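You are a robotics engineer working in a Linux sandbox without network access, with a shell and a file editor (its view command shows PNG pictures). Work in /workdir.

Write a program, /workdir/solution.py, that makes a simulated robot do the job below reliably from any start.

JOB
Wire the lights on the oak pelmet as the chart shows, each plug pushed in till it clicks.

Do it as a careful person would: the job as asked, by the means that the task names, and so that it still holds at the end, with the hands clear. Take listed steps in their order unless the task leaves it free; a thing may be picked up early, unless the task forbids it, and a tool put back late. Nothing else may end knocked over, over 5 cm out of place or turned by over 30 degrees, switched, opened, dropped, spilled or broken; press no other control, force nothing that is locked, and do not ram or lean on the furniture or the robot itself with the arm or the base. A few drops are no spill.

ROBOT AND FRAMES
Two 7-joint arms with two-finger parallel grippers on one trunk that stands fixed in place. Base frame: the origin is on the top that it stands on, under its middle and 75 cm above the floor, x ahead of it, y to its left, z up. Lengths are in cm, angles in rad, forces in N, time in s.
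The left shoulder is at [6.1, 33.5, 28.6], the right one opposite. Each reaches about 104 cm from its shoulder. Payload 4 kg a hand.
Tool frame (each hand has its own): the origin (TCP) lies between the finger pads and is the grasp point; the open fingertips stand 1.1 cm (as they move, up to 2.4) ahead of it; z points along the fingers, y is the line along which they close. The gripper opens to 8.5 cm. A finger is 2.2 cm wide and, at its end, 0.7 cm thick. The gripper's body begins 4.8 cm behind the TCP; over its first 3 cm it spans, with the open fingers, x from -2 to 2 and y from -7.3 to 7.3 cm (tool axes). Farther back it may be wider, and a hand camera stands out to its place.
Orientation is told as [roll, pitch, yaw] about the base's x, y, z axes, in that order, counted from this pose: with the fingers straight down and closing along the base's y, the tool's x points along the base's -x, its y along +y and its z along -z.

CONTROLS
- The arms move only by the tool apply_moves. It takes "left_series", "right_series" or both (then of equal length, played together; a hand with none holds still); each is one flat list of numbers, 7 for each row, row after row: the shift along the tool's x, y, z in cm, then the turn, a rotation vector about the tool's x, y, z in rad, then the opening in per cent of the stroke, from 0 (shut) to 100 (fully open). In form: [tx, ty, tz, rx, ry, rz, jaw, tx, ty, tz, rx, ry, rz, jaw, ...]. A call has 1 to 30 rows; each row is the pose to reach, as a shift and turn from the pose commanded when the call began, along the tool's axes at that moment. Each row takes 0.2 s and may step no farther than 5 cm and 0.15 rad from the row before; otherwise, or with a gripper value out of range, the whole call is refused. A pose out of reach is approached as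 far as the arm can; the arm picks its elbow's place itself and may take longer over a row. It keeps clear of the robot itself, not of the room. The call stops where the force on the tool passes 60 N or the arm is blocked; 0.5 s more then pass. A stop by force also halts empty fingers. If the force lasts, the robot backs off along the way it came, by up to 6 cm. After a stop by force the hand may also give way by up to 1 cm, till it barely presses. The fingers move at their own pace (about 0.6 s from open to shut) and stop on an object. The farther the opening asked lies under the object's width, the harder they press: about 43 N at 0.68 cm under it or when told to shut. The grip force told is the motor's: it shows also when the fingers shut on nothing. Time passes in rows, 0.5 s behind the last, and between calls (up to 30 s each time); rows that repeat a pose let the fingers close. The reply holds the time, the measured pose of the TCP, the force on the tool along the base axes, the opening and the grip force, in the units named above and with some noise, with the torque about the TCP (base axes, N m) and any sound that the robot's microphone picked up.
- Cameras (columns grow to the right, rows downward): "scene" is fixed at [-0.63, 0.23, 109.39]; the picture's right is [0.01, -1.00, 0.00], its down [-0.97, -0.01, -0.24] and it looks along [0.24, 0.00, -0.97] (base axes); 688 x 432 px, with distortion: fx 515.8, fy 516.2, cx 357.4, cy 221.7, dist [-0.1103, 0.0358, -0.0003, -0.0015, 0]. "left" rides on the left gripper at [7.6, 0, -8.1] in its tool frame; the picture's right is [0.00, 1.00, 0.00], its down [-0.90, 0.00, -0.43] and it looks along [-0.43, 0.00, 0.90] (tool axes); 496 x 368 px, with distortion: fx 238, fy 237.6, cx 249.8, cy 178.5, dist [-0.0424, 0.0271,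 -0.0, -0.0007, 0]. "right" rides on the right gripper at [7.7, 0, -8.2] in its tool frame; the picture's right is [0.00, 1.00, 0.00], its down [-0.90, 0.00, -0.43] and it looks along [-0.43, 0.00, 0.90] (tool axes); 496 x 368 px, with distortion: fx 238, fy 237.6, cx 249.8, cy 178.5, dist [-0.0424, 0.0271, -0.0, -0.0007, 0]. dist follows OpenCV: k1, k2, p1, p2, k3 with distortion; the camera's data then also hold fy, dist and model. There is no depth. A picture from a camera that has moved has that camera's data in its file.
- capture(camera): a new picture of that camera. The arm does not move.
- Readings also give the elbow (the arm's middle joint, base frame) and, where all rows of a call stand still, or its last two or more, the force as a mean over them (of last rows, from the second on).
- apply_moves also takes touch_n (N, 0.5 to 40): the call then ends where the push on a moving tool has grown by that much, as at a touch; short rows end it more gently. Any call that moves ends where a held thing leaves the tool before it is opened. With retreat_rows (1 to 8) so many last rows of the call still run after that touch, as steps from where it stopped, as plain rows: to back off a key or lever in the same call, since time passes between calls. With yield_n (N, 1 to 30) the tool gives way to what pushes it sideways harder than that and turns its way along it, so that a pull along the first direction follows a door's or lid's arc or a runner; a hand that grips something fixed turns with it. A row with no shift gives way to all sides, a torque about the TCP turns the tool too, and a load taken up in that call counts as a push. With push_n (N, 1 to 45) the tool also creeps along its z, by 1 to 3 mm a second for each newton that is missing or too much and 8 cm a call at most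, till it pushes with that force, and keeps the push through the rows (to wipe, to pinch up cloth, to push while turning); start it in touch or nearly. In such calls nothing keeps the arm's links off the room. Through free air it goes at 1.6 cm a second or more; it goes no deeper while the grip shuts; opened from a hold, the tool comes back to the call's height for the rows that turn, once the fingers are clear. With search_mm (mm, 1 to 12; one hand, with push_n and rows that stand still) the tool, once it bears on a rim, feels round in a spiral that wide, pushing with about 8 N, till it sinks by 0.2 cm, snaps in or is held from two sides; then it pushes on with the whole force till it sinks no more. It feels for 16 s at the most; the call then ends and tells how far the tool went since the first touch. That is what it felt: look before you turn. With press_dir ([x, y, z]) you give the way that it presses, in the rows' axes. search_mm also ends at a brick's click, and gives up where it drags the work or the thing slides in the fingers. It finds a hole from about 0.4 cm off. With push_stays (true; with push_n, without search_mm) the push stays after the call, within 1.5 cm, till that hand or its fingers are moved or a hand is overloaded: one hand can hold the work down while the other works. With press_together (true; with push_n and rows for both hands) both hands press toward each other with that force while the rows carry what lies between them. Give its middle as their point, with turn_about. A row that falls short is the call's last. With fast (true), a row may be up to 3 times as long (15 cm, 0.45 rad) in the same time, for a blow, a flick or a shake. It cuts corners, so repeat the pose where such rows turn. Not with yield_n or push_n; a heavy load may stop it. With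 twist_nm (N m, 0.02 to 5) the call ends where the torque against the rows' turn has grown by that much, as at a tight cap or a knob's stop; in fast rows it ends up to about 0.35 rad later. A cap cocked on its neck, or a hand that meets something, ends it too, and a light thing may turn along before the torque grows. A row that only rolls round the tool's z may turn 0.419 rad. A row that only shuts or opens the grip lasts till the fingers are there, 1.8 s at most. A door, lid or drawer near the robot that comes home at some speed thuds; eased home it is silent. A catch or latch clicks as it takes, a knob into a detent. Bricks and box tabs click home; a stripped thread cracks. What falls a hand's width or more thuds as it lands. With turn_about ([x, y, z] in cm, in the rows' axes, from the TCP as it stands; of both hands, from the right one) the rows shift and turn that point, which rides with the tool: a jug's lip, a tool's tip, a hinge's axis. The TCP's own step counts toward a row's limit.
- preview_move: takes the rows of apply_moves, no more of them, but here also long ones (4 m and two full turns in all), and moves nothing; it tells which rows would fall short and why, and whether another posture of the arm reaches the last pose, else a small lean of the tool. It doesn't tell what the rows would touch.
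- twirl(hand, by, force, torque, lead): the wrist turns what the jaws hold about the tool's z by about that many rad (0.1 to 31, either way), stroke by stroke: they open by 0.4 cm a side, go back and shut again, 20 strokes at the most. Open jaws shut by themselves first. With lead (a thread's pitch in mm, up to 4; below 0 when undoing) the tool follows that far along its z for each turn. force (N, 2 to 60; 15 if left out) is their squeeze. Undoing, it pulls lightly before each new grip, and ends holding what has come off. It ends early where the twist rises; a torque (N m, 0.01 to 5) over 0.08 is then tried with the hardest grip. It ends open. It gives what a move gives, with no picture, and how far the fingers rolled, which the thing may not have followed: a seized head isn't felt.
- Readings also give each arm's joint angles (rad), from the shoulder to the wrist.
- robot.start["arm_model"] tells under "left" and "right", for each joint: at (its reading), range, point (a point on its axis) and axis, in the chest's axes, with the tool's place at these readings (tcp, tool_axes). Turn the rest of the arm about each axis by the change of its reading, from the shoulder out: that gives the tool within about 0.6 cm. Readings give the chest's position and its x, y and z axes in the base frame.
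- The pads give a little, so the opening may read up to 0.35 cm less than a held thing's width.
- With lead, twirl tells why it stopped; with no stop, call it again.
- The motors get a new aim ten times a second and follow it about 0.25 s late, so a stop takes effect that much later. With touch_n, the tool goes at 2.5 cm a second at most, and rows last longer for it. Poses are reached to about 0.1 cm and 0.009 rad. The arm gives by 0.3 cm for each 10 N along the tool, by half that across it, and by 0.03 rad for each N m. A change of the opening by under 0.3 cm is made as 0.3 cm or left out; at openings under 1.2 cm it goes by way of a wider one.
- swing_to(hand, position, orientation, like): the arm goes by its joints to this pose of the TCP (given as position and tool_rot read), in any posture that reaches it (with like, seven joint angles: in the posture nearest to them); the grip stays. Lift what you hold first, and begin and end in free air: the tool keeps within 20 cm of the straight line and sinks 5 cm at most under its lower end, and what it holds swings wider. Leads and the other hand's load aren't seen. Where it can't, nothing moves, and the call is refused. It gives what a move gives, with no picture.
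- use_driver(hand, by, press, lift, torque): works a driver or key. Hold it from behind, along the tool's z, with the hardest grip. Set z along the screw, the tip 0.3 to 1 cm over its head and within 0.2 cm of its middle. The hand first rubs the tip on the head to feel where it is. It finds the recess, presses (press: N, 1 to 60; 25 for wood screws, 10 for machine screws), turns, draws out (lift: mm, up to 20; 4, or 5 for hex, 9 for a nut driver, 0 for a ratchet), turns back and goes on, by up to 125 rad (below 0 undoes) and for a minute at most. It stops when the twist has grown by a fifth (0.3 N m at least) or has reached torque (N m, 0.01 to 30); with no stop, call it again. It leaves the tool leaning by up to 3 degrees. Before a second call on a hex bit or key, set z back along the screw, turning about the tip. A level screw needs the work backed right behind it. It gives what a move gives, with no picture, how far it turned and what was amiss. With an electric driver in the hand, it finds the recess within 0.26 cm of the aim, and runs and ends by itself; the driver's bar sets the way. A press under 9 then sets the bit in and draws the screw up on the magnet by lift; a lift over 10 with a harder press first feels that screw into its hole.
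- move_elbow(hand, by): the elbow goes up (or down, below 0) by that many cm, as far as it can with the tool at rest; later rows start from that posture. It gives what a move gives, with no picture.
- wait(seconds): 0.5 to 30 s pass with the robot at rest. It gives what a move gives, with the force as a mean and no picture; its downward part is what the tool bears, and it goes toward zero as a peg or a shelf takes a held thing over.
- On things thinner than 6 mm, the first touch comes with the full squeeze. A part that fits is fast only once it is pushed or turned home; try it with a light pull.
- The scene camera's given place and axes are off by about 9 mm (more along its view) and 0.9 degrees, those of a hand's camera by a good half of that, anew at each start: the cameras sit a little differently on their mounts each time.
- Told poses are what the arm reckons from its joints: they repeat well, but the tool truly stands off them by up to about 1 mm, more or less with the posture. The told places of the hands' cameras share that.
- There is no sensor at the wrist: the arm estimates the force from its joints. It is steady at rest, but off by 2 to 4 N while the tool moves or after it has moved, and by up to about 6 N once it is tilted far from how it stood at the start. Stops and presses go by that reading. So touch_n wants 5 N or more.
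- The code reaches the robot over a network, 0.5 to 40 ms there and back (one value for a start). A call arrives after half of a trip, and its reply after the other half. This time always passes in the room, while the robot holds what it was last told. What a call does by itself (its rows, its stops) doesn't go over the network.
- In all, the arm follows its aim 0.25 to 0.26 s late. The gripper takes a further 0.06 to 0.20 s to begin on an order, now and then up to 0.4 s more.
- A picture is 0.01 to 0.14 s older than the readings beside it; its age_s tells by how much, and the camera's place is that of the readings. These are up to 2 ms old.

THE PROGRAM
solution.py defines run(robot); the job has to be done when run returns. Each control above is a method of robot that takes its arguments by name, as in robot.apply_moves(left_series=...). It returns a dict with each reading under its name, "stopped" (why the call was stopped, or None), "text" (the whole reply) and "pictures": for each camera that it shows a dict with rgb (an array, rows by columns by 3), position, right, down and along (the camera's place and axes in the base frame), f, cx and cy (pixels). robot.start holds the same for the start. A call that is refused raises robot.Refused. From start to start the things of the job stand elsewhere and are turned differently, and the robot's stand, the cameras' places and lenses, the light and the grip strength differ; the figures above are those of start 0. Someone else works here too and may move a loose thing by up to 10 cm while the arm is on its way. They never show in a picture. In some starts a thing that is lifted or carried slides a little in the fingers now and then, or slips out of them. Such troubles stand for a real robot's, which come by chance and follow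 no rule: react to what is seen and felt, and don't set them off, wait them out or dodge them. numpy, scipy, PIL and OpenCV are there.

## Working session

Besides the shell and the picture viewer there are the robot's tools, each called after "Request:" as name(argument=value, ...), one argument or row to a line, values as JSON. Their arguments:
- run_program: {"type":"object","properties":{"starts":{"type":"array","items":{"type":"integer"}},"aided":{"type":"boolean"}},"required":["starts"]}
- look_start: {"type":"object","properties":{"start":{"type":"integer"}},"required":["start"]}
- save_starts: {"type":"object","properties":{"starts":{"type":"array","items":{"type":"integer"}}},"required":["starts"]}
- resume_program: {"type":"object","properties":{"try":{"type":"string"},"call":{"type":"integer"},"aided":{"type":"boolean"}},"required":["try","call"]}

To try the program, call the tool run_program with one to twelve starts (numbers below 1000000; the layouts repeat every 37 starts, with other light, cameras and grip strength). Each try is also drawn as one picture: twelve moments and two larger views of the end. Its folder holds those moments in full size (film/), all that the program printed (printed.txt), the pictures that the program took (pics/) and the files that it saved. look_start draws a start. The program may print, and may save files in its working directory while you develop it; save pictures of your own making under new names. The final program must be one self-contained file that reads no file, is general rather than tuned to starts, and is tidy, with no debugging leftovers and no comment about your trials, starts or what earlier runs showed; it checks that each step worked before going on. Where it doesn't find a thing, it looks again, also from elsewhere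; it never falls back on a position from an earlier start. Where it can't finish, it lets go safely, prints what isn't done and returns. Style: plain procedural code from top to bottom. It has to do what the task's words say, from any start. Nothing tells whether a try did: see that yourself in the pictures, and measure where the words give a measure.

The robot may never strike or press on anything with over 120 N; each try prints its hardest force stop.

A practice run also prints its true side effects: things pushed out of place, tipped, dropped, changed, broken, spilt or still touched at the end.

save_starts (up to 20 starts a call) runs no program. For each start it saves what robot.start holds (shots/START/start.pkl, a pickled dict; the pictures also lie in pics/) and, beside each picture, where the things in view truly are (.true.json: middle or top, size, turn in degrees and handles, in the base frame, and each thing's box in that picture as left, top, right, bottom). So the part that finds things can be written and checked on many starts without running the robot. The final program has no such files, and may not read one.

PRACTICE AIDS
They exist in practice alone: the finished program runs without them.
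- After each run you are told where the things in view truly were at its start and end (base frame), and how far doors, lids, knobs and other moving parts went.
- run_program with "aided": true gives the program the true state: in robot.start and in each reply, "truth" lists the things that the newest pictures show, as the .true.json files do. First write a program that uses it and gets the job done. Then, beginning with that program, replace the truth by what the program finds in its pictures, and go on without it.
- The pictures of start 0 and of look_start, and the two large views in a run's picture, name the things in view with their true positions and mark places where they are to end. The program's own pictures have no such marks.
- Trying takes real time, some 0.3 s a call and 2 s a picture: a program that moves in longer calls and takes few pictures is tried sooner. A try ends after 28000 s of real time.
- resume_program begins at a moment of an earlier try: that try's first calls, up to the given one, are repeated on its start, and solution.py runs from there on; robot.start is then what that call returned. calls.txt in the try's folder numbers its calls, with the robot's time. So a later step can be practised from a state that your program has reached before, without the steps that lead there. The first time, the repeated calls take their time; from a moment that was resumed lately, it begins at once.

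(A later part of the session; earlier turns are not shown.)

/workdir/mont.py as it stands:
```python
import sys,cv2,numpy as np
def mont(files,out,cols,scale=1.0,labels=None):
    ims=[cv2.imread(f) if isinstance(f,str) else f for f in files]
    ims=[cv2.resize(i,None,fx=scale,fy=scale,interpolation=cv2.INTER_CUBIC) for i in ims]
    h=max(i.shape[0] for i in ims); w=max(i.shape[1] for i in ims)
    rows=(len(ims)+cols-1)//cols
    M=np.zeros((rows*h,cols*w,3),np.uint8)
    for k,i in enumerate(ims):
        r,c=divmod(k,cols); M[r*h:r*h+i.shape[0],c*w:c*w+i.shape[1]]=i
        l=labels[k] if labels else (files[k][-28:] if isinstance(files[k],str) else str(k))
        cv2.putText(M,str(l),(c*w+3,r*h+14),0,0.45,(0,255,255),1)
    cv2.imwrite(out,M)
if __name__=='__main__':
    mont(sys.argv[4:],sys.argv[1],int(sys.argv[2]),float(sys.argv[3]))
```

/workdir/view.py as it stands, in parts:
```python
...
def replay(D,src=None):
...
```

Request:
run_program(
  starts=[74,75,76,77,79,80,81,82,83,84,86,87],
)

```text
start 74: the program ran to its end; ended at 582 s after 393 calls; force stops 0; side effects: none; picture: runs/015_start74/film.png
truly, at the start (base frame, cm): black lead middle [23.4, 36.2, 0.7]; black plug middle [25.3, 31.5, 0.7], turned -87.0 degrees; red lead middle [11.2, 22.9, 0.3]; red plug middle [19.2, 26.5, 0.7], turned -93.0 degrees; red plug middle [18.7, 18.5, 0.7], turned -93.0 degrees; white lead middle [11.4, -2.1, 0.3]; white plug middle [21.6, 3.3, 0.7], turned -103.0 degrees; white plug middle [18.4, -11.4, 0.7], turned -103.0 degrees; blue lead middle [21.1, -11.4, 0.3]; blue plug middle [30.4, -0.5, 0.7], turned -90.0 degrees; blue plug middle [30.3, -17.5, 0.7], turned -90.0 degrees; yellow lead middle [18.1, -31.1, 0.3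]; yellow plug middle [26.0, -27.5, 0.7], turned -93.0 degrees; yellow plug middle [25.6, -35.5, 0.7], turned -93.0 degrees; wiring chart middle [54.0, 29.2, 12.1], turned -89.0 degrees; sealant gun middle [67.5, -9.0, 12.6], turned -180.0 degrees
truly, at the end (base frame, cm): black lead middle [26.3, 33.7, 1.6]; black plug middle [33.1, 29.3, 3.1], turned -90.0 degrees; red lead middle [25.5, 7.6, 1.8]; red plug middle [33.1, 12.5, 3.1], turned -90.0 degrees; red plug middle [33.0, 2.7, 3.1], turned -90.0 degrees; white lead middle [25.2, 16.0, 1.5]; white plug middle [33.1, 25.7, 3.1], turned -90.0 degrees; white plug middle [33.0, 6.1, 3.1], turned -90.0 degrees; blue lead middle [26.6, -19.0, 1.6]; blue plug middle [33.1, -4.1, 3.1], turned -90.0 degrees; blue plug middle [33.1, -32.5, 3.1], turned -90.0 degrees; yellow lead middle [25.5, -5.6, 2.2]; yellow plug middle [33.1, -0.7, 3.1], turned -90.0 degrees; yellow plug middle [33.1, -10.5, 3.1], turned -90.0 degrees; brass edge pull middle [35.9, -55.7, 2.3], turned -90.0 degrees; coin cup middle [27.1, -55.9, 2.7], turned -89.0 degrees
DIN l; blue aside l; white aside l; S1 r; L1 r; DOUT r^; SIN r; S3 l; S2 l; L2 l; L3 r; Done: all nine plugs are seen to be home.

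start 75: the program ran to its end; ended at 527 s after 353 calls; force stops 0; side effects: none; picture: runs/015_start75/film.png
truly, at the start (base frame, cm): black lead middle [23.6, 34.3, 0.7]; black plug middle [25.9, 28.3, 0.7], turned -88.0 degrees; red lead middle [21.1, 20.7, 0.3]; red plug middle [28.8, 25.0, 0.7], turned -88.0 degrees; red plug middle [29.1, 17.0, 0.7], turned -88.0 degrees; white lead middle [9.9, 9.3, 0.3]; white plug middle [20.8, 13.4, 0.7], turned -109.0 degrees; white plug middle [15.8, -0.7, 0.7], turned -109.0 degrees; blue lead middle [16.1, -13.9, 0.3]; blue plug middle [23.9, -4.0, 0.7], turned -80.0 degrees; blue plug middle [26.8, -20.7, 0.7], turned -80.0 degrees; yellow lead middle [17.1, -32.4, 0.3]; yellow plug middle [24.5, -27.8, 0.7], turned -85.0 degrees; yellow plug middle [25.2, -35.7, 0.7], turned -85.0 degrees; sealant gun middle [67.5, -9.0, 12.6], turned 180.0 degrees; wiring chart middle [57.9, 29.0, 12.1], turned -90.0 degrees
truly, at the end (base frame, cm): black lead middle [26.3, 33.7, 1.6]; black plug middle [33.1, 29.3, 3.1], turned -90.0 degrees; red lead middle [25.6, 7.6, 1.8]; red plug middle [33.1, 12.5, 3.2], turned -90.0 degrees; red plug middle [33.1, 2.7, 3.1], turned -91.0 degrees; white lead middle [25.2, 15.9, 1.5]; white plug middle [33.1, 25.7, 3.1], turned -90.0 degrees; white plug middle [33.1, 6.1, 3.1], turned -90.0 degrees; blue lead middle [26.7, -18.3, 1.7]; blue plug middle [33.1, -4.1, 3.0], turned -89.0 degrees; blue plug middle [33.1, -32.5, 3.1], turned -90.0 degrees; yellow lead middle [25.8, -5.6, 1.5]; yellow plug middle [33.1, -0.7, 3.1], turned -90.0 degrees; yellow plug middle [33.1, -10.5, 3.1], turned -90.0 degrees; brass edge pull middle [35.9, -55.7, 2.3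], turned -90.0 degrees; coin cup middle [27.1, -55.9, 2.7], turned -89.0 degrees
DIN l; S1 l; L1 r; DOUT r^; SIN r; S3 l; S2 r^; L2 l; L3 r; Done: all nine plugs are seen to be home.

start 76: the program ran to its end; ended at 597 s after 399 calls; force stops 0; side effects: till cup1 tipped; till cup1 was pushed out of place; picture: runs/015_start76/film.png
truly, at the start (base frame, cm): black lead middle [28.6, 41.8, 0.7]; black plug middle [30.6, 37.5, 0.7], turned -86.0 degrees; red lead middle [26.0, 27.8, 0.3]; red plug middle [34.0, 31.3, 0.7], turned -94.0 degrees; red plug middle [33.5, 23.3, 0.7], turned -94.0 degrees; white lead middle [21.0, 10.5, 0.3]; white plug middle [30.4, 17.4, 0.7], turned -94.0 degrees; white plug middle [29.3, 2.4, 0.7], turned -94.0 degrees; blue lead middle [21.6, -14.5, 0.3]; blue plug middle [33.7, -11.1, 0.7], turned -117.0 degrees; blue plug middle [26.1, -26.3, 0.7], turned -117.0 degrees; yellow lead middle [26.9, -26.1, 0.3]; yellow plug middle [35.1, -23.1, 0.7], turned -98.0 degrees; yellow plug middle [34.0, -31.1, 0.7], turned -98.0 degrees; wiring chart middle [61.7, 34.2, 12.1], turned -91.0 degrees; sealant gun middle [72.5, -4.0, 12.6], turned -180.0 degrees
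truly, at the end (base frame, cm): black lead middle [31.3, 38.8, 1.6]; black plug middle [38.0, 34.3, 3.1], turned -90.0 degrees; red lead middle [30.6, 12.6, 1.9]; red plug middle [38.1, 17.5, 3.1], turned -90.0 degrees; red plug middle [38.1, 7.7, 3.1], turned -90.0 degrees; white lead middle [30.0, 20.9, 1.9]; white plug middle [38.1, 30.7, 3.1], turned -90.0 degrees; white plug middle [38.1, 11.1, 3.1], turned -90.0 degrees; blue lead middle [31.9, -13.3, 1.6]; blue plug middle [38.1, 0.9, 3.1], turned -90.0 degrees; blue plug middle [38.1, -27.5, 3.0], turned -91.0 degrees; yellow lead middle [30.8, -0.5, 1.3]; yellow plug middle [38.1, 4.3, 3.1], turned -90.0 degrees; yellow plug middle [38.1, -5.5, 3.0], turned -90.0 degrees; coin cup middle [32.1, -50.9, 2.7], turned -89.0 degrees; coin cup middle [23.5, -50.9, 2.7], turned -90.0 degrees
red aside l; DIN l; white aside r; S1 l; L1 l; SIN l; DOUT l; S2 r^; L2 r; L3 r^; S3 l; Done: all nine plugs are seen to be home.

start 77: the program ran to its end; ended at 516 s after 358 calls; force stops 0; side effects: none; picture: runs/015_start77/film.png
truly, at the start (base frame, cm): black lead middle [30.0, 29.8, 0.7]; black plug middle [34.9, 24.6, 0.7], turned -96.0 degrees; red lead middle [24.1, 8.6, 0.3]; red plug middle [32.3, 11.6, 0.7], turned -97.0 degrees; red plug middle [31.3, 3.6, 0.7], turned -97.0 degrees; white lead middle [15.0, -5.3, 0.3]; white plug middle [18.4, 5.8, 0.7], turned -57.0 degrees; white plug middle [26.5, -6.8, 0.7], turned -57.0 degrees; blue lead middle [25.7, -20.3, 0.3]; blue plug middle [35.1, -11.9, 0.7], turned -90.0 degrees; blue plug middle [35.0, -28.9, 0.7], turned -90.0 degrees; yellow lead middle [26.3, -38.6, 0.3]; yellow plug middle [32.8, -32.8, 0.7], turned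 -76.0 degrees; yellow plug middle [34.8, -40.5, 0.7], turned -76.0 degrees; note clip middle [42.6, -45.0, 3.4], turned -90.0 degrees; note clip middle [42.6, -50.0, 3.4], turned -90.0 degrees
truly, at the end (base frame, cm): black lead middle [31.4, 28.4, 1.5]; black plug middle [38.1, 24.3, 3.1], turned -90.0 degrees; red lead middle [30.5, 2.6, 1.9]; red plug middle [38.1, 7.5, 3.1], turned -90.0 degrees; red plug middle [38.1, -2.3, 3.1], turned -90.0 degrees; white lead middle [30.0, 10.8, 1.9]; white plug middle [38.1, 20.7, 3.1], turned -90.0 degrees; white plug middle [38.0, 1.1, 3.1], turned -90.0 degrees; blue lead middle [31.7, -23.3, 1.8]; blue plug middle [38.1, -9.1, 3.1], turned -89.0 degrees; blue plug middle [38.1, -37.5, 3.1], turned -90.0 degrees; yellow lead middle [30.7, -10.6, 1.6]; yellow plug middle [38.1, -5.7, 3.1], turned -90.0 degrees; yellow plug middle [38.0, -15.5, 3.2], turned -90.0 degrees; coin cup middle [32.1, -60.9, 2.7], turned -89.0 degrees; coin cup middle [32.1, -53.7, 2.7], turned -92.0 degrees
DIN l; L1 l; S1 l; SIN l; DOUT l; S3 l; high; L2 r^!; S2 r^; L2 l; L3 r; Done: all nine plugs are seen to be home.

start 79: the program ran to its end; ended at 530 s after 373 calls; force stops 0; side effects: none; picture: runs/015_start79/film.png
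truly, at the start (base frame, cm): black lead middle [24.2, 34.0, 0.7]; black plug middle [27.6, 27.8, 0.7], turned -91.0 degrees; red lead middle [12.5, 20.9, 0.3]; red plug middle [20.6, 24.0, 0.7], turned -96.0 degrees; red plug middle [19.8, 16.1, 0.7], turned -96.0 degrees; white lead middle [18.6, 12.8, 0.3]; white plug middle [29.8, 15.7, 0.7], turned -115.0 degrees; white plug middle [23.4, 2.2, 0.7], turned -115.0 degrees; blue lead middle [17.3, -12.5, 0.3]; blue plug middle [28.4, -6.4, 0.7], turned -103.0 degrees; blue plug middle [24.4, -23.0, 0.7], turned -103.0 degrees; yellow lead middle [18.5, -34.5, 0.3]; yellow plug middle [24.9, -28.6, 0.7], turned -75.0 degrees; yellow plug middle [27.0, -36.4, 0.7], turned -75.0 degrees; wiring chart middle [57.5, 29.5, 12.1], turned -90.0 degrees; sealant gun middle [67.5, -9.0, 12.6], turned 180.0 degrees
truly, at the end (base frame, cm): black lead middle [26.3, 33.7, 1.6]; black plug middle [33.1, 29.3, 3.1], turned -90.0 degrees; red lead middle [25.7, 7.6, 1.5]; red plug middle [33.1, 12.5, 3.1], turned -90.0 degrees; red plug middle [33.1, 2.7, 3.1], turned -90.0 degrees; white lead middle [25.2, 15.6, 1.4]; white plug middle [33.1, 25.7, 3.1], turned -90.0 degrees; white plug middle [33.1, 6.1, 3.1], turned -90.0 degrees; blue lead middle [26.7, -18.3, 1.8]; blue plug middle [33.1, -4.1, 3.1], turned -90.0 degrees; blue plug middle [33.1, -32.5, 3.1], turned -90.0 degrees; yellow lead middle [25.8, -5.6, 1.5]; yellow plug middle [33.1, -0.7, 3.1], turned -90.0 degrees; yellow plug middle [33.1, -10.5, 3.1], turned -90.0 degrees; brass edge pull middle [35.9, -55.7, 2.3], turned -90.0 degrees; coin cup middle [27.1, -55.9, 2.7], turned -89.0 degrees
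truly, parts that move: sealant gun trigger slides from 0 (shut) to 22 (open) mm: -0 at the start, -0 to -0 on the way, -0 at the end
DIN l; SIN l; white aside r; S1 l^; L1 r; DOUT l; S3 l; S2 r^; L2 l; L3 r; Done: all nine plugs are seen to be home.

start 80: the program ran to its end; ended at 636 s after 403 calls; force stops 0; side effects: none; picture: runs/015_start80/film.png
truly, at the start (base frame, cm): black lead middle [28.9, 45.6, 0.7]; black plug middle [31.9, 40.3, 0.7], turned -93.0 degrees; red lead middle [18.7, 33.4, 0.3]; red plug middle [27.4, 33.4, 0.7], turned -117.0 degrees; red plug middle [23.8, 26.3, 0.7], turned -117.0 degrees; white lead middle [15.3, 7.3, 0.3]; white plug middle [22.3, 16.5, 0.7], turned -77.0 degrees; white plug middle [25.6, 1.9, 0.7], turned -77.0 degrees; blue lead middle [17.6, -13.0, 0.3]; blue plug middle [27.7, -5.5, 0.7], turned -96.0 degrees; blue plug middle [26.0, -22.4, 0.7], turned -96.0 degrees; yellow lead middle [26.6, -20.5, 0.3]; yellow plug middle [34.7, -15.6, 0.7], turned -97.0 degrees; yellow plug middle [33.6, -23.5, 0.7], turned -98.0 degrees; wiring chart middle [63.1, 39.3, 12.1], turned -92.0 degrees; note clip middle [42.6, -30.0, 3.4], turned -90.0 degrees
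truly, at the end (base frame, cm): black lead middle [31.4, 43.5, 1.5]; black plug middle [38.1, 39.3, 3.1], turned -90.0 degrees; red lead middle [30.6, 17.6, 1.9]; red plug middle [38.1, 22.5, 3.1], turned -90.0 degrees; red plug middle [38.1, 12.7, 3.1], turned -90.0 degrees; white lead middle [30.0, 25.9, 1.9]; white plug middle [38.0, 35.7, 3.1], turned -90.0 degrees; white plug middle [38.1, 16.1, 3.1], turned -90.0 degrees; blue lead middle [31.9, -8.3, 2.2]; blue plug middle [38.1, 5.9, 3.1], turned 90.0 degrees; blue plug middle [38.1, -22.5, 3.0], turned 90.0 degrees; yellow lead middle [31.4, 2.1, 1.8]; yellow plug middle [38.1, 9.3, 3.1], turned -90.0 degrees; yellow plug middle [38.0, -0.5, 3.1], turned -89.0 degrees; cash drawer case middle [33.9, -66.5, 3.0], turned -90.0 degrees; coin cup middle [32.1, -45.9, 2.7], turned -89.0 degrees
DIN l; S1 r; L1 l; DOUT l; SIN r; L2 r^; caught; blue aside l!; blue aside r; S2 l; (r0.5 t0.0); L3 l^; S3 l; Done: all nine plugs are seen to be home.

start 81: the program ran to its end; ended at 559 s after 374 calls; force stops 0; side effects: none; picture: runs/015_start81/film.png
truly, at the start (base frame, cm): black lead middle [23.3, 34.0, 0.7]; black plug middle [24.5, 27.2, 0.7], turned -92.0 degrees; red lead middle [11.5, 21.3, 0.3]; red plug middle [20.0, 23.3, 0.7], turned -103.0 degrees; red plug middle [18.2, 15.6, 0.7], turned -103.0 degrees; white lead middle [14.7, -2.6, 0.4]; white plug middle [26.2, -0.6, 0.7], turned -121.0 degrees; white plug middle [18.6, -13.6, 0.7], turned -121.0 degrees; blue lead middle [13.4, -12.8, 0.3]; blue plug middle [25.3, -8.6, 0.7], turned -113.0 degrees; blue plug middle [18.6, -24.3, 0.7], turned -113.0 degrees; yellow lead middle [19.2, -26.4, 0.3]; yellow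 plug middle [25.2, -20.1, 0.7], turned -71.0 degrees; yellow plug middle [27.8, -27.7, 0.7], turned -71.0 degrees; wiring chart middle [56.3, 29.5, 12.1], turned -93.0 degrees; sealant gun middle [67.5, -9.0, 12.6], turned -180.0 degrees
truly, at the end (base frame, cm): black lead middle [26.3, 33.7, 1.6]; black plug middle [33.1, 29.3, 3.1], turned -90.0 degrees; red lead middle [25.6, 7.6, 1.7]; red plug middle [33.1, 12.5, 3.1], turned -90.0 degrees; red plug middle [33.1, 2.7, 3.1], turned -90.0 degrees; white lead middle [25.2, 15.9, 1.4]; white plug middle [33.1, 25.7, 3.1], turned -90.0 degrees; white plug middle [33.1, 6.1, 3.0], turned -90.0 degrees; blue lead middle [26.7, -18.3, 1.8]; blue plug middle [33.1, -4.1, 3.1], turned -89.0 degrees; blue plug middle [33.1, -32.5, 3.1], turned -89.0 degrees; yellow lead middle [25.8, -5.6, 1.6]; yellow plug middle [33.1, -0.7, 3.1], turned -90.0 degrees; yellow plug middle [33.1, -10.5, 3.1], turned -90.0 degrees; brass edge pull middle [35.9, -55.7, 2.3], turned -90.0 degrees; coin cup middle [27.1, -55.9, 2.7], turned -89.0 degrees
DIN l; white aside l; S1 r; L1 r; DOUT r^; SIN r; S3 l; S2 r^; L2 l; L3 r; Done: all nine plugs are seen to be home.

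start 82: the program ran to its end; ended at 536 s after 394 calls; force stops 0; side effects: none; picture: runs/015_start82/film.png
truly, at the start (base frame, cm): black lead middle [23.1, 37.0, 0.7]; black plug middle [24.2, 33.0, 0.7], turned -83.0 degrees; red lead middle [19.0, 19.6, 0.3]; red plug middle [25.8, 25.2, 0.7], turned -77.0 degrees; red plug middle [27.5, 17.5, 0.7], turned -77.0 degrees; white lead middle [15.4, 9.0, 0.3]; white plug middle [27.2, 12.1, 0.7], turned -113.0 degrees; white plug middle [19.8, -1.0, 0.7], turned -111.0 degrees; blue lead middle [10.8, -14.6, 0.3]; blue plug middle [21.2, -7.4, 0.7], turned -98.0 degrees; blue plug middle [19.0, -24.3, 0.7], turned -98.0 degrees; yellow lead middle [20.4, -32.8, 0.3]; yellow plug middle [27.8, -28.3, 0.7], turned -86.0 degrees; yellow plug middle [28.4, -36.2, 0.7], turned -86.0 degrees; sealant gun middle [67.5, -9.0, 12.6], turned -180.0 degrees; wiring chart middle [54.9, 29.7, 12.1], turned -89.0 degrees
truly, at the end (base frame, cm): black lead middle [26.3, 33.8, 1.6]; black plug middle [33.1, 29.3, 3.1], turned -90.0 degrees; red lead middle [25.6, 7.6, 1.9]; red plug middle [33.1, 12.5, 3.1], turned -90.0 degrees; red plug middle [33.1, 2.7, 3.1], turned -90.0 degrees; white lead middle [25.0, 15.9, 1.9]; white plug middle [33.1, 25.7, 3.1], turned -90.0 degrees; white plug middle [33.1, 6.1, 3.1], turned -90.0 degrees; blue lead middle [26.8, -18.3, 1.8]; blue plug middle [33.1, -4.1, 3.1], turned -90.0 degrees; blue plug middle [33.1, -32.5, 3.1], turned -90.0 degrees; yellow lead middle [25.5, -5.6, 2.2]; yellow plug middle [33.0, -0.7, 3.1], turned -90.0 degrees; yellow plug middle [33.1, -10.5, 3.1], turned -90.0 degrees; brass edge pull middle [35.9, -55.7, 2.3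], turned -90.0 degrees; coin cup middle [27.1, -55.9, 2.7], turned -89.0 degrees
red aside r; DIN l; white aside l; S1 l; L1 r; DOUT l; SIN r; S3 l; S2 r; L2 l; L3 r; Done: all nine plugs are seen to be home.

start 83: the program ran to its end; ended at 608 s after 386 calls; force stops 0; side effects: none; picture: runs/015_start83/film.png
truly, at the start (base frame, cm): black lead middle [29.5, 43.9, 0.7]; black plug middle [33.4, 37.7, 0.7], turned -91.0 degrees; red lead middle [17.4, 36.8, 0.3]; red plug middle [26.2, 36.2, 0.7], turned -121.0 degrees; red plug middle [22.0, 29.3, 0.7], turned -121.0 degrees; white lead middle [21.8, 1.7, 0.3]; white plug middle [27.6, 11.8, 0.7], turned -70.0 degrees; white plug middle [32.7, -2.4, 0.7], turned -70.0 degrees; blue lead middle [21.5, -3.3, 0.4]; blue plug middle [32.4, 3.2, 0.7], turned -102.0 degrees; blue plug middle [29.0, -13.5, 0.7], turned -102.0 degrees; yellow lead middle [20.6, -20.8, 0.3]; yellow plug middle [28.5, -17.0, 0.7], turned -92.0 degrees; yellow plug middle [28.2, -25.0, 0.7], turned -92.0 degrees; wiring chart middle [63.4, 40.1, 12.1], turned -91.0 degrees; sealant gun middle [72.5, 1.0, 12.6], turned -180.0 degrees
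truly, at the end (base frame, cm): black lead middle [31.3, 43.7, 1.5]; black plug middle [38.1, 39.3, 3.1], turned -90.0 degrees; red lead middle [30.6, 17.6, 1.9]; red plug middle [38.1, 22.5, 3.1], turned -90.0 degrees; red plug middle [38.1, 12.7, 3.1], turned -90.0 degrees; white lead middle [30.2, 25.8, 1.4]; white plug middle [38.1, 35.7, 3.1], turned -90.0 degrees; white plug middle [38.1, 16.1, 3.1], turned -90.0 degrees; blue lead middle [31.8, -8.3, 1.8]; blue plug middle [38.1, 5.9, 3.1], turned -89.0 degrees; blue plug middle [38.1, -22.5, 3.1], turned -90.0 degrees; yellow lead middle [30.6, 4.5, 1.8]; yellow plug middle [38.1, 9.3, 3.1], turned -90.0 degrees; yellow plug middle [38.1, -0.5, 3.1], turned -90.0 degrees; cash drawer case middle [33.9, -66.5, 3.0], turned -90.0 degrees; coin cup middle [32.1, -45.9, 2.7], turned -89.0 degrees
DIN l; white aside l; S1 r; L1 l; unseen; white aside l!; DOUT l^; SIN r; S3 l; S2 l^; L2 r; L3 r; Done: all nine plugs are seen to be home.

start 84: the program ran to its end; ended at 495 s after 343 calls; force stops 0; side effects: none; picture: runs/015_start84/film.png
truly, at the start (base frame, cm): black lead middle [28.6, 26.6, 0.7]; black plug middle [30.8, 21.5, 0.7], turned -93.0 degrees; red lead middle [24.2, 10.1, 0.3]; red plug middle [31.7, 14.5, 0.7], turned -87.0 degrees; red plug middle [32.1, 6.5, 0.7], turned -87.0 degrees; white lead middle [10.9, -7.9, 0.3]; white plug middle [19.2, 0.3, 0.7], turned -86.0 degrees; white plug middle [20.2, -14.7, 0.7], turned -86.0 degrees; blue lead middle [23.7, -31.7, 0.3]; blue plug middle [33.8, -24.2, 0.7], turned -95.0 degrees; blue plug middle [32.2, -41.1, 0.7], turned -95.0 degrees; yellow lead middle [25.0, -34.6, 0.3]; yellow plug middle [31.1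, -28.3, 0.7], turned -72.0 degrees; yellow plug middle [33.6, -35.9, 0.7], turned -72.0 degrees; wiring chart middle [60.3, 19.3, 12.1], turned -88.0 degrees; note clip middle [42.6, -50.0, 3.4], turned -90.0 degrees
truly, at the end (base frame, cm): black lead middle [31.3, 23.8, 1.6]; black plug middle [38.1, 19.3, 3.1], turned -91.0 degrees; red lead middle [30.6, -2.4, 1.9]; red plug middle [38.1, 2.5, 3.1], turned -90.0 degrees; red plug middle [38.1, -7.3, 3.1], turned -90.0 degrees; white lead middle [30.0, 5.9, 1.9]; white plug middle [38.1, 15.7, 3.1], turned -90.0 degrees; white plug middle [38.1, -3.9, 3.1], turned -90.0 degrees; blue lead middle [31.9, -28.2, 1.4]; blue plug middle [38.1, -14.1, 3.1], turned -89.0 degrees; blue plug middle [38.1, -42.5, 3.1], turned -90.0 degrees; yellow lead middle [30.8, -15.7, 1.6]; yellow plug middle [38.1, -10.7, 3.1], turned -90.0 degrees; yellow plug middle [38.1, -20.5, 3.1], turned -90.0 degrees; coin cup middle [32.1, -58.7, 2.7], turned -92.0 degrees; coin cup middle [23.5, -58.7, 2.7], turned -87.0 degrees
DIN l; S1 l; L1 l; DOUT l; SIN r; S3 r; L2 r^; S2 l; L3 r; Done: all nine plugs are seen to be home.

start 86: the program ran to its end; ended at 534 s after 351 calls; force stops 0; side effects: none; picture: runs/015_start86/film.png
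truly, at the start (base frame, cm): black lead middle [28.2, 37.1, 0.7]; black plug middle [29.4, 32.1, 0.7], turned -94.0 degrees; red lead middle [18.5, 23.2, 0.3]; red plug middle [27.3, 22.8, 0.7], turned -120.0 degrees; red plug middle [23.3, 15.9, 0.7], turned -120.0 degrees; white lead middle [13.1, -11.4, 0.3]; white plug middle [17.3, 0.1, 0.7], turned -54.0 degrees; white plug middle [24.3, -14.2, 0.7], turned -64.0 degrees; blue lead middle [22.8, -8.3, 0.3]; blue plug middle [34.6, -3.7, 0.7], turned -111.0 degrees; blue plug middle [28.5, -19.6, 0.7], turned -111.0 degrees; yellow lead middle [24.5, -33.3, 0.3]; yellow plug middle [30.1, -26.6, 0.7], turned -67.0 degrees; yellow plug middle [33.2, -33.9, 0.7], turned -67.0 degrees; upstand sample middle [73.0, -30.0, 12.5], turned -180.0 degrees; note clip middle [42.6, -40.0, 3.4], turned -90.0 degrees
truly, at the end (base frame, cm): black lead middle [31.3, 33.8, 1.6]; black plug middle [38.1, 29.3, 3.1], turned -90.0 degrees; red lead middle [30.6, 7.6, 1.7]; red plug middle [38.1, 12.5, 3.1], turned -90.0 degrees; red plug middle [38.0, 2.7, 3.1], turned -90.0 degrees; white lead middle [30.2, 15.9, 1.4]; white plug middle [38.1, 25.7, 3.1], turned -90.0 degrees; white plug middle [38.1, 6.1, 3.1], turned -90.0 degrees; blue lead middle [31.9, -18.2, 1.4]; blue plug middle [38.1, -4.1, 3.1], turned -89.0 degrees; blue plug middle [38.1, -32.5, 3.1], turned -90.0 degrees; yellow lead middle [30.8, -5.7, 1.5]; yellow plug middle [38.1, -0.7, 3.1], turned -90.0 degrees; yellow plug middle [38.1, -10.5, 3.1], turned -90.0 degrees; coin cup middle [32.1, -55.9, 2.7], turned -89.0 degrees; coin cup middle [23.5, -55.9, 2.7], turned -90.0 degrees
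DIN l; S1 r; L1 l; DOUT l^; SIN r; S3 l; L2 r^; S2 l; L3 r; Done: all nine plugs are seen to be home.

start 87: the program ran to its end; ended at 519 s after 347 calls; force stops 0; side effects: none; picture: runs/015_start87/film.png
truly, at the start (base frame, cm): black lead middle [24.2, 34.9, 0.7]; black plug middle [27.7, 29.9, 0.7], turned -85.0 degrees; red lead middle [17.0, 20.1, 0.3]; red plug middle [24.1, 25.2, 0.7], turned -82.0 degrees; red plug middle [25.2, 17.2, 0.7], turned -82.0 degrees; white lead middle [10.4, -7.3, 0.3]; white plug middle [18.2, 1.3, 0.7], turned -82.0 degrees; white plug middle [20.2, -13.6, 0.7], turned -82.0 degrees; blue lead middle [19.3, -23.7, 0.3]; blue plug middle [28.0, -14.5, 0.7], turned -85.0 degrees; blue plug middle [29.2, -31.4, 0.7], turned -86.0 degrees; yellow lead middle [16.5, -29.3, 0.4]; yellow plug middle [25.2, -27.5, 0.7], turned -104.0 degrees; yellow plug middle [22.8, -35.0, 0.7], turned -105.0 degrees; note clip middle [37.6, -40.0, 3.4], turned -90.0 degrees; upstand sample middle [68.0, -30.0, 12.5], turned -180.0 degrees
truly, at the end (base frame, cm): black lead middle [26.3, 33.6, 1.6]; black plug middle [33.1, 29.3, 3.1], turned -90.0 degrees; red lead middle [25.5, 7.6, 1.8]; red plug middle [33.1, 12.5, 3.1], turned -90.0 degrees; red plug middle [33.0, 2.7, 3.0], turned -90.0 degrees; white lead middle [25.2, 16.0, 1.4]; white plug middle [33.1, 25.7, 3.1], turned -90.0 degrees; white plug middle [33.1, 6.1, 3.1], turned -90.0 degrees; blue lead middle [26.9, -18.2, 1.4]; blue plug middle [33.1, -4.1, 3.1], turned -90.0 degrees; blue plug middle [33.1, -32.5, 3.1], turned -90.0 degrees; yellow lead middle [25.7, -5.7, 1.6]; yellow plug middle [33.0, -0.7, 3.1], turned -90.0 degrees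; yellow plug middle [33.1, -10.5, 3.1], turned -90.0 degrees; brass edge pull middle [35.9, -55.7, 2.3], turned -90.0 degrees; coin cup middle [27.1, -55.9, 2.7], turned -89.0 degrees
DIN l; S1 r; L1 r; DOUT r^; SIN r; S3 l; L2 r^; S2 l; L3 r; Done: all nine plugs are seen to be home.
```

```bash
cd /workdir; cat view.py; cat hops.py; python3 view.py s 015_start76
```

```text
# replay a logged run with the program version that made it; save surveys, steps, and the call each began at
import sys,time,io,contextlib
from rp import *
from mont import mont
class Done(Exception): pass
def replay(D,src=None):
    f=f'/tmp/rep_{D}.pkl'
    if os.path.exists(f) and not src: return pickle.load(open(f,'rb'))
    R=records(D); DD=glob.glob(f'runs/{D}')[0]
    if not src:
        t=os.path.getmtime(DD+'/log.pkl'); src=max([v for v in glob.glob('vers/*.py') if os.path.getmtime(v)<t],key=os.path.getmtime)
    m=mod(src)
    class Rb:
        start=R[0][2]; i=0; Refused=KeyError
        def __getattr__(s,name):
            def g(**kw):
                s.i+=1
                if s.i>=len(R) or R[s.i][0]!=name: raise Done(f'diverged at {s.i}')
                return R[s.i][2]
            return g
    rb=Rb(); EV=[]; tv=m.top_view; out={'surveys':[],'ev':EV,'views':{}}
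    def top_view(job,views,*a,**k):
        top=tv(job,views,*a,**k); top['views']=views; out['pelmet']=job['pelmet'].copy(); return top
    m.top_view=top_view
    lk=m.look
    def look(job,hand):
        v=lk(job,hand); v['call']=rb.i; v['truth']=things(R[rb.i][2]); out['views'][rb.i]=v; return v
    m.look=look
    sv=m.survey
    def survey(job,*a,**k):
        r=sv(job,*a,**k); top,loose=r[:2]
        g=m.level_grid(job['pelmet']+[-28,-41],(30,84),0.7,8); acc=np.zeros(g.shape,np.float32); best=np.full(g.shape[:2],1e9)
        for v in top['views']:
            c,seen=m.sample(v,g); seen&=~m.behind_gripper(v,g); d=np.linalg.norm(g-m.camera_pose(v)[0],axis=2); u=seen&(d<best); acc[u]=c[u]; best[u]=d[u]
        im=acc.astype(np.uint8)[...,::-1].copy(); px=lambda p:tuple(int(t) for t in ((p-g[0,0,:2])*8)[::-1])
        for p in (loose.values() if isinstance(loose,dict) else loose): cv2.line(im,px(p['centre']),px(p['centre']+3*m.heading(p['yaw'])),(0,255,0),1)
        out['surveys'].append([rb.i,im[::-1,::-1].copy(),'']); out.setdefault('states',[]).append((top['views'],set(job['plugged']))); return r
    m.survey=survey
    def pr(*a):
        s=' '.join(str(x) for x in a); EV.append((rb.i,s))
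        if out['surveys']: out['surveys'][-1][2]+=s+' '
    m.print=pr
    try: m.run(rb)
    except Done as e: pr(e)
    pickle.dump(out,open(f,'wb')); return out
def calls(D,a,b):
    R=records(D)
    for i in range(a,min(b,len(R))):
        n,kw,o=R[i]
        if n=='capture': print(i,'cap',kw['camera'],[(t['name'][:3],t['centre'],t['yaw']+90,t['tilt']) for t in things(o) if t['name'].endswith('plug') and len(sys.argv)>5 and t['name'].startswith(sys.argv[5])]); continue
        h='left' if 'left_series' in kw or kw.get('hand')=='left' else 'right'
        x=[l[:110] for l in o['text'].split('\n') if l.startswith(('heard','stopped in')) or 'out of reach' in l]
        print(i,h[0],o[h+'_position'],np.round(o[h+'_tool_rot'],2).tolist(),'F',np.round(o[h+'_contact_force']).astype(int).tolist(),o[h+'_finger_gap'],*x)
if __name__=='__main__':
    D=sys.argv[2]
    if sys.argv[1]=='s':
        o=replay(D); S=o['surveys']; a,b=(int(x) for x in sys.argv[3:5]) if len(sys.argv)>3 else (0,12)
        mont([s[1] for s in S[a:b]],'v/a.png',3,0.8,[f'{s[0]} {s[2][:56]}' for s in S[a:b]])
    if sys.argv[1]=='c': calls(D,int(sys.argv[3]),int(sys.argv[4]))
    if sys.argv[1]=='p':
        R=records(D); I=[i for i in range(int(sys.argv[3]),int(sys.argv[4])) if R[i][0]=='capture']
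        crop=[int(a) for a in sys.argv[5].split(',')] if len(sys.argv)>5 else [0,0,700,500]
        ims=[R[i][2]['pictures'][R[i][1]['camera']]['rgb'] for i in I]
        ims=[(im if im.shape[1]>500 else im[::-1,::-1])[crop[1]:crop[1]+crop[3],crop[0]:crop[0]+crop[2],::-1].copy() for im in ims]
        mont(ims,'v/b.png',int(sys.argv[7]) if len(sys.argv)>7 else 4,float(sys.argv[6]) if len(sys.argv)>6 else 0.7,I)
# list the hops of logged runs: which plug went where, and how the tail came to lie
from view import *
for D in sys.argv[1:]:
    R=records(D); o=replay(D); P=o['pelmet']; caps=[i for i,r in enumerate(R) if r[0]=='capture']
    last=-99
    for i,(n,kw,r) in enumerate(R):
        if n!='apply_moves': continue
        h='left' if 'left_series' in kw else 'right'
        if r[h+'_position'][2]>27 and r[h+'_finger_gap']<1.6 and i-last>15:
            last=i
            k=max(j for j in range(i) if R[j][0]=='apply_moves' and R[j][2][h+'_finger_gap']>1.9)
            at=np.array(R[k][2][h+'_position'][:2])
            pl={}
            for j in [c for c in caps if c<k][-5:]:
                for t in things(R[j][2]):
                    if t['name'].endswith('plug'): pl[(t['name'],round(t['centre'][0]/3),round(t['centre'][1]/3))]=t
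            me=min(pl.values(),key=lambda t:np.linalg.norm(np.array(t['centre'][:2])-at))
            mate=[t for t in pl.values() if t['name']==me['name'] and np.linalg.norm(np.subtract(t['centre'],me['centre']))>4]
            hi=[R[j][2] for j in range(i,i+14) if R[j][0]=='apply_moves']
            e=next((x for x in hi if x[h+'_position'][2]<9),hi[-1]); top=[x for x in hi if x[h+'_position'][2]>27][-1]
            E=np.array(e[h+'_position'][:2]); run=E-top[h+'_position'][:2]
            tail=[t for j in [c for c in caps if c>i][:6] for t in things(R[j][2]) if t['name']==me['name'] and t['centre'][2]<2.5]
            q=np.array([x[h+'_joint angles'] for x in hi])
            print(D[2:3],D[9:],i,me['name'][:3],h[0],'took','?' if not mate else 'L' if me['centre'][1]>mate[0]['centre'][1] else 'R','to y',round(E[1]-P[1]),'run',np.round(run).astype(int).tolist(),'tail',tail and (np.round(tail[-1]['centre'][:2]-E).astype(int).tolist(),round((tail[-1]['yaw']+270)%360-180)),'q1',q[0,0].round(1),q[-1,0].round(1),'q2min',q[:,1].min().round(1))
```

View /workdir/runs/015_start76/film.png

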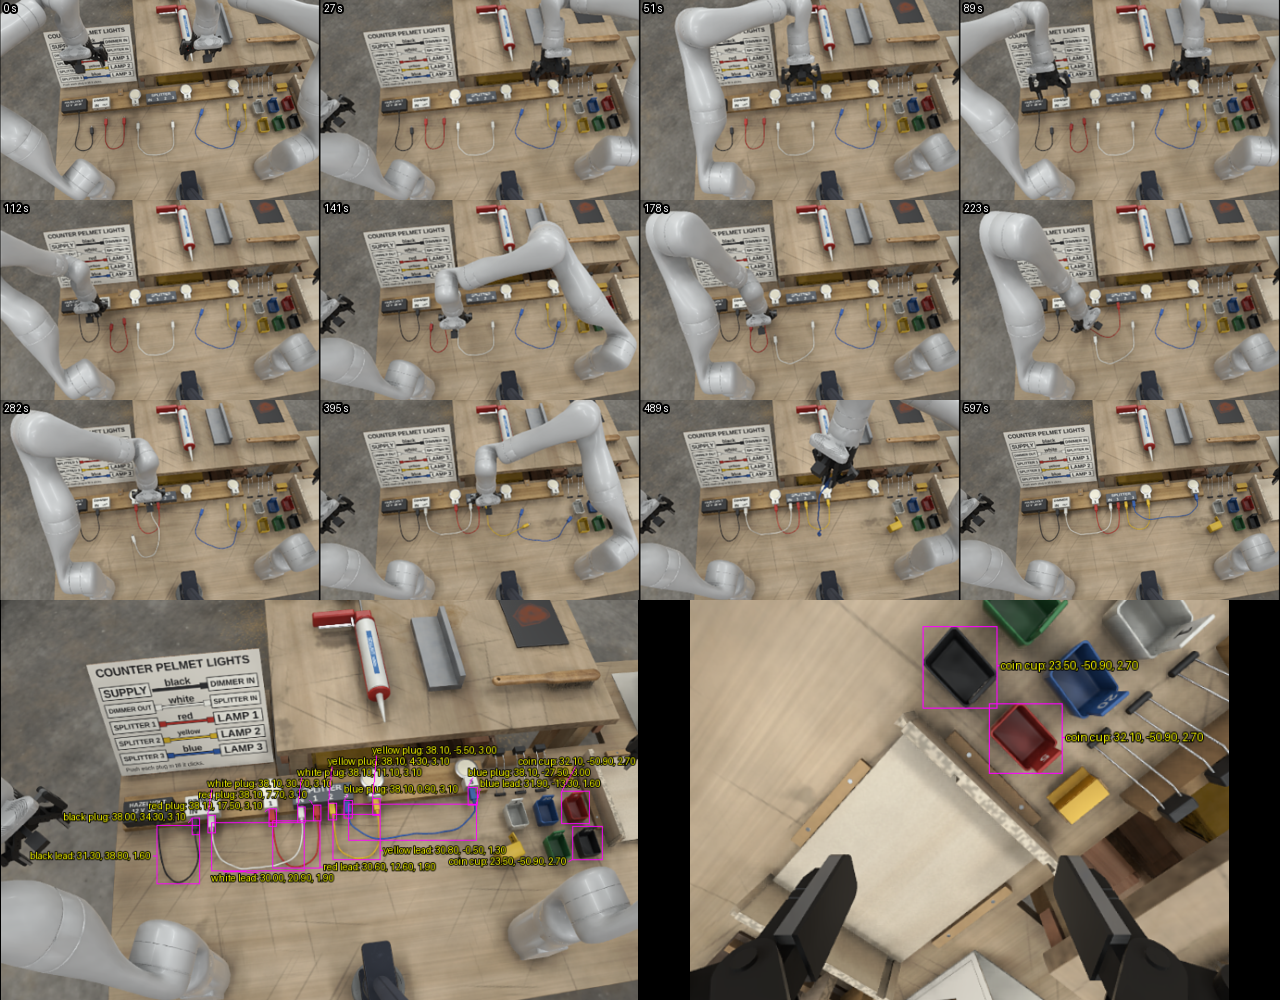

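```bash
cd /workdir; python3 - <<'E'
from view import *
o=replay('015_start76'); print(o['ev'], o['pelmet'])
E
python3 view.py c 015_start76 300 335; python3 view.py p 015_start76 295 345 0,0,496,368 0.8 4
```

```text
[(63, 'red aside l'), (96, 'DIN l'), (117, 'white aside r'), (149, 'S1 l'), (179, 'L1 l'), (209, 'SIN l'), (241, 'DOUT l'), (276, 'S2 r^'), (308, 'L2 r'), (343, 'L3 r^'), (374, 'S3 l'), (399, 'Done: all nine plugs are seen to be home.')] [39.50382881  5.95159315]
300 r [37.22, -5.48, 4.98] [-0.0, 0.01, 0.01] F [-16, -2, 4] 1.4
301 r [37.33, -5.49, 4.99] [-0.01, 0.02, 0.01] F [-21, -2, 4] 1.4
302 r [37.74, -5.47, 5.0] [-0.0, 0.02, 0.01] F [-22, -2, 5] 1.4 heard: snap
303 r [37.7, -5.46, 4.97] [0.0, 0.01, 0.0] F [-3, 1, -1] 1.4
304 r [37.86, -5.59, 4.96] [-0.0, -0.0, 0.0] F [0, 0, -2] 2.27
305 r [37.84, -5.51, 10.06] [0.0, -0.0, 0.0] F [0, -1, -1] 2.27
306 r [37.79, -5.5, 11.0] [0.0, -0.0, 0.0] F [0, 0, -1] 2.27
307 r [37.46, -5.54, 12.06] [0.0, 0.5, -0.0] F [0, -2, -1] 8.53
308 cap right []
309 r [37.38, 6.08, 19.41] [-0.0, 0.5, 0.0] F [0, -1, -2] 8.53
310 cap right []
311 r [37.37, -20.05, 19.54] [-0.0, 0.51, -0.01] F [0, 0, -2] 8.53
312 cap right []
313 l [37.47, 32.07, 19.5] [0.0, 0.5, 0.0] F [0, 2, 0] 8.53
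314 cap left []
315 l [29.99, 58.15, 20.06] [0.0, 0.1, 0.8] F [1, 3, 0] 8.53
316 r [31.11, -35.32, 13.76] [0.0, 0.23, -0.78] F [0, 0, -2] 8.53
317 r [34.35, -32.07, 9.27] [0.0, 0.23, -0.78] F [0, -1, -2] 8.53
318 cap right []
319 r [27.98, -38.44, 9.19] [0.0, 0.22, -0.78] F [0, -1, -1] 8.53
320 cap right []
321 r [27.7, -31.57, 6.8] [0.01, 0.22, -0.82] F [1, 0, 2] 2.4
322 r [27.52, -31.79, 2.63] [-0.0, 0.23, -0.82] F [0, -1, -2] 2.52
323 r [27.51, -31.79, 2.63] [-0.0, 0.23, -0.82] F [0, -1, -2] 1.4
324 r [27.48, -31.72, 8.17] [-0.0, 0.23, -0.82] F [1, -1, -3] 1.4
325 r [28.69, -11.28, 45.62] [0.0, 0.22, -0.0] F [0, -1, -3] 1.4
326 r [25.31, -0.38, 45.69] [-0.0, 0.23, -0.8] F [0, -1, -2] 1.4
327 r [25.93, -2.37, 41.64] [-0.0, 0.23, -0.8] F [0, 0, -1] 1.4
328 r [31.47, -20.09, 24.2] [-0.0, 0.23, -0.8] F [0, -2, -1] 1.4
329 r [33.6, -27.6, 8.13] [-0.0, 0.23, 0.0] F [0, -1, -1] 1.4
330 r [35.72, -27.64, 5.06] [-0.0, 0.23, 0.0] F [0, -1, -2] 1.4
331 r [36.0, -27.46, 5.23] [0.0, 0.22, 0.0] F [0, -1, -2] 1.4
332 r [36.88, -27.48, 5.24] [0.0, 0.22, 0.0] F [0, -1, -2] 1.4
333 r [37.11, -27.53, 5.19] [0.0, 0.22, 0.0] F [-3, -1, -2] 1.4
334 r [37.28, -27.5, 5.12] [0.0, 0.23, 0.0] F [-7, -2, -3] 1.4
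```

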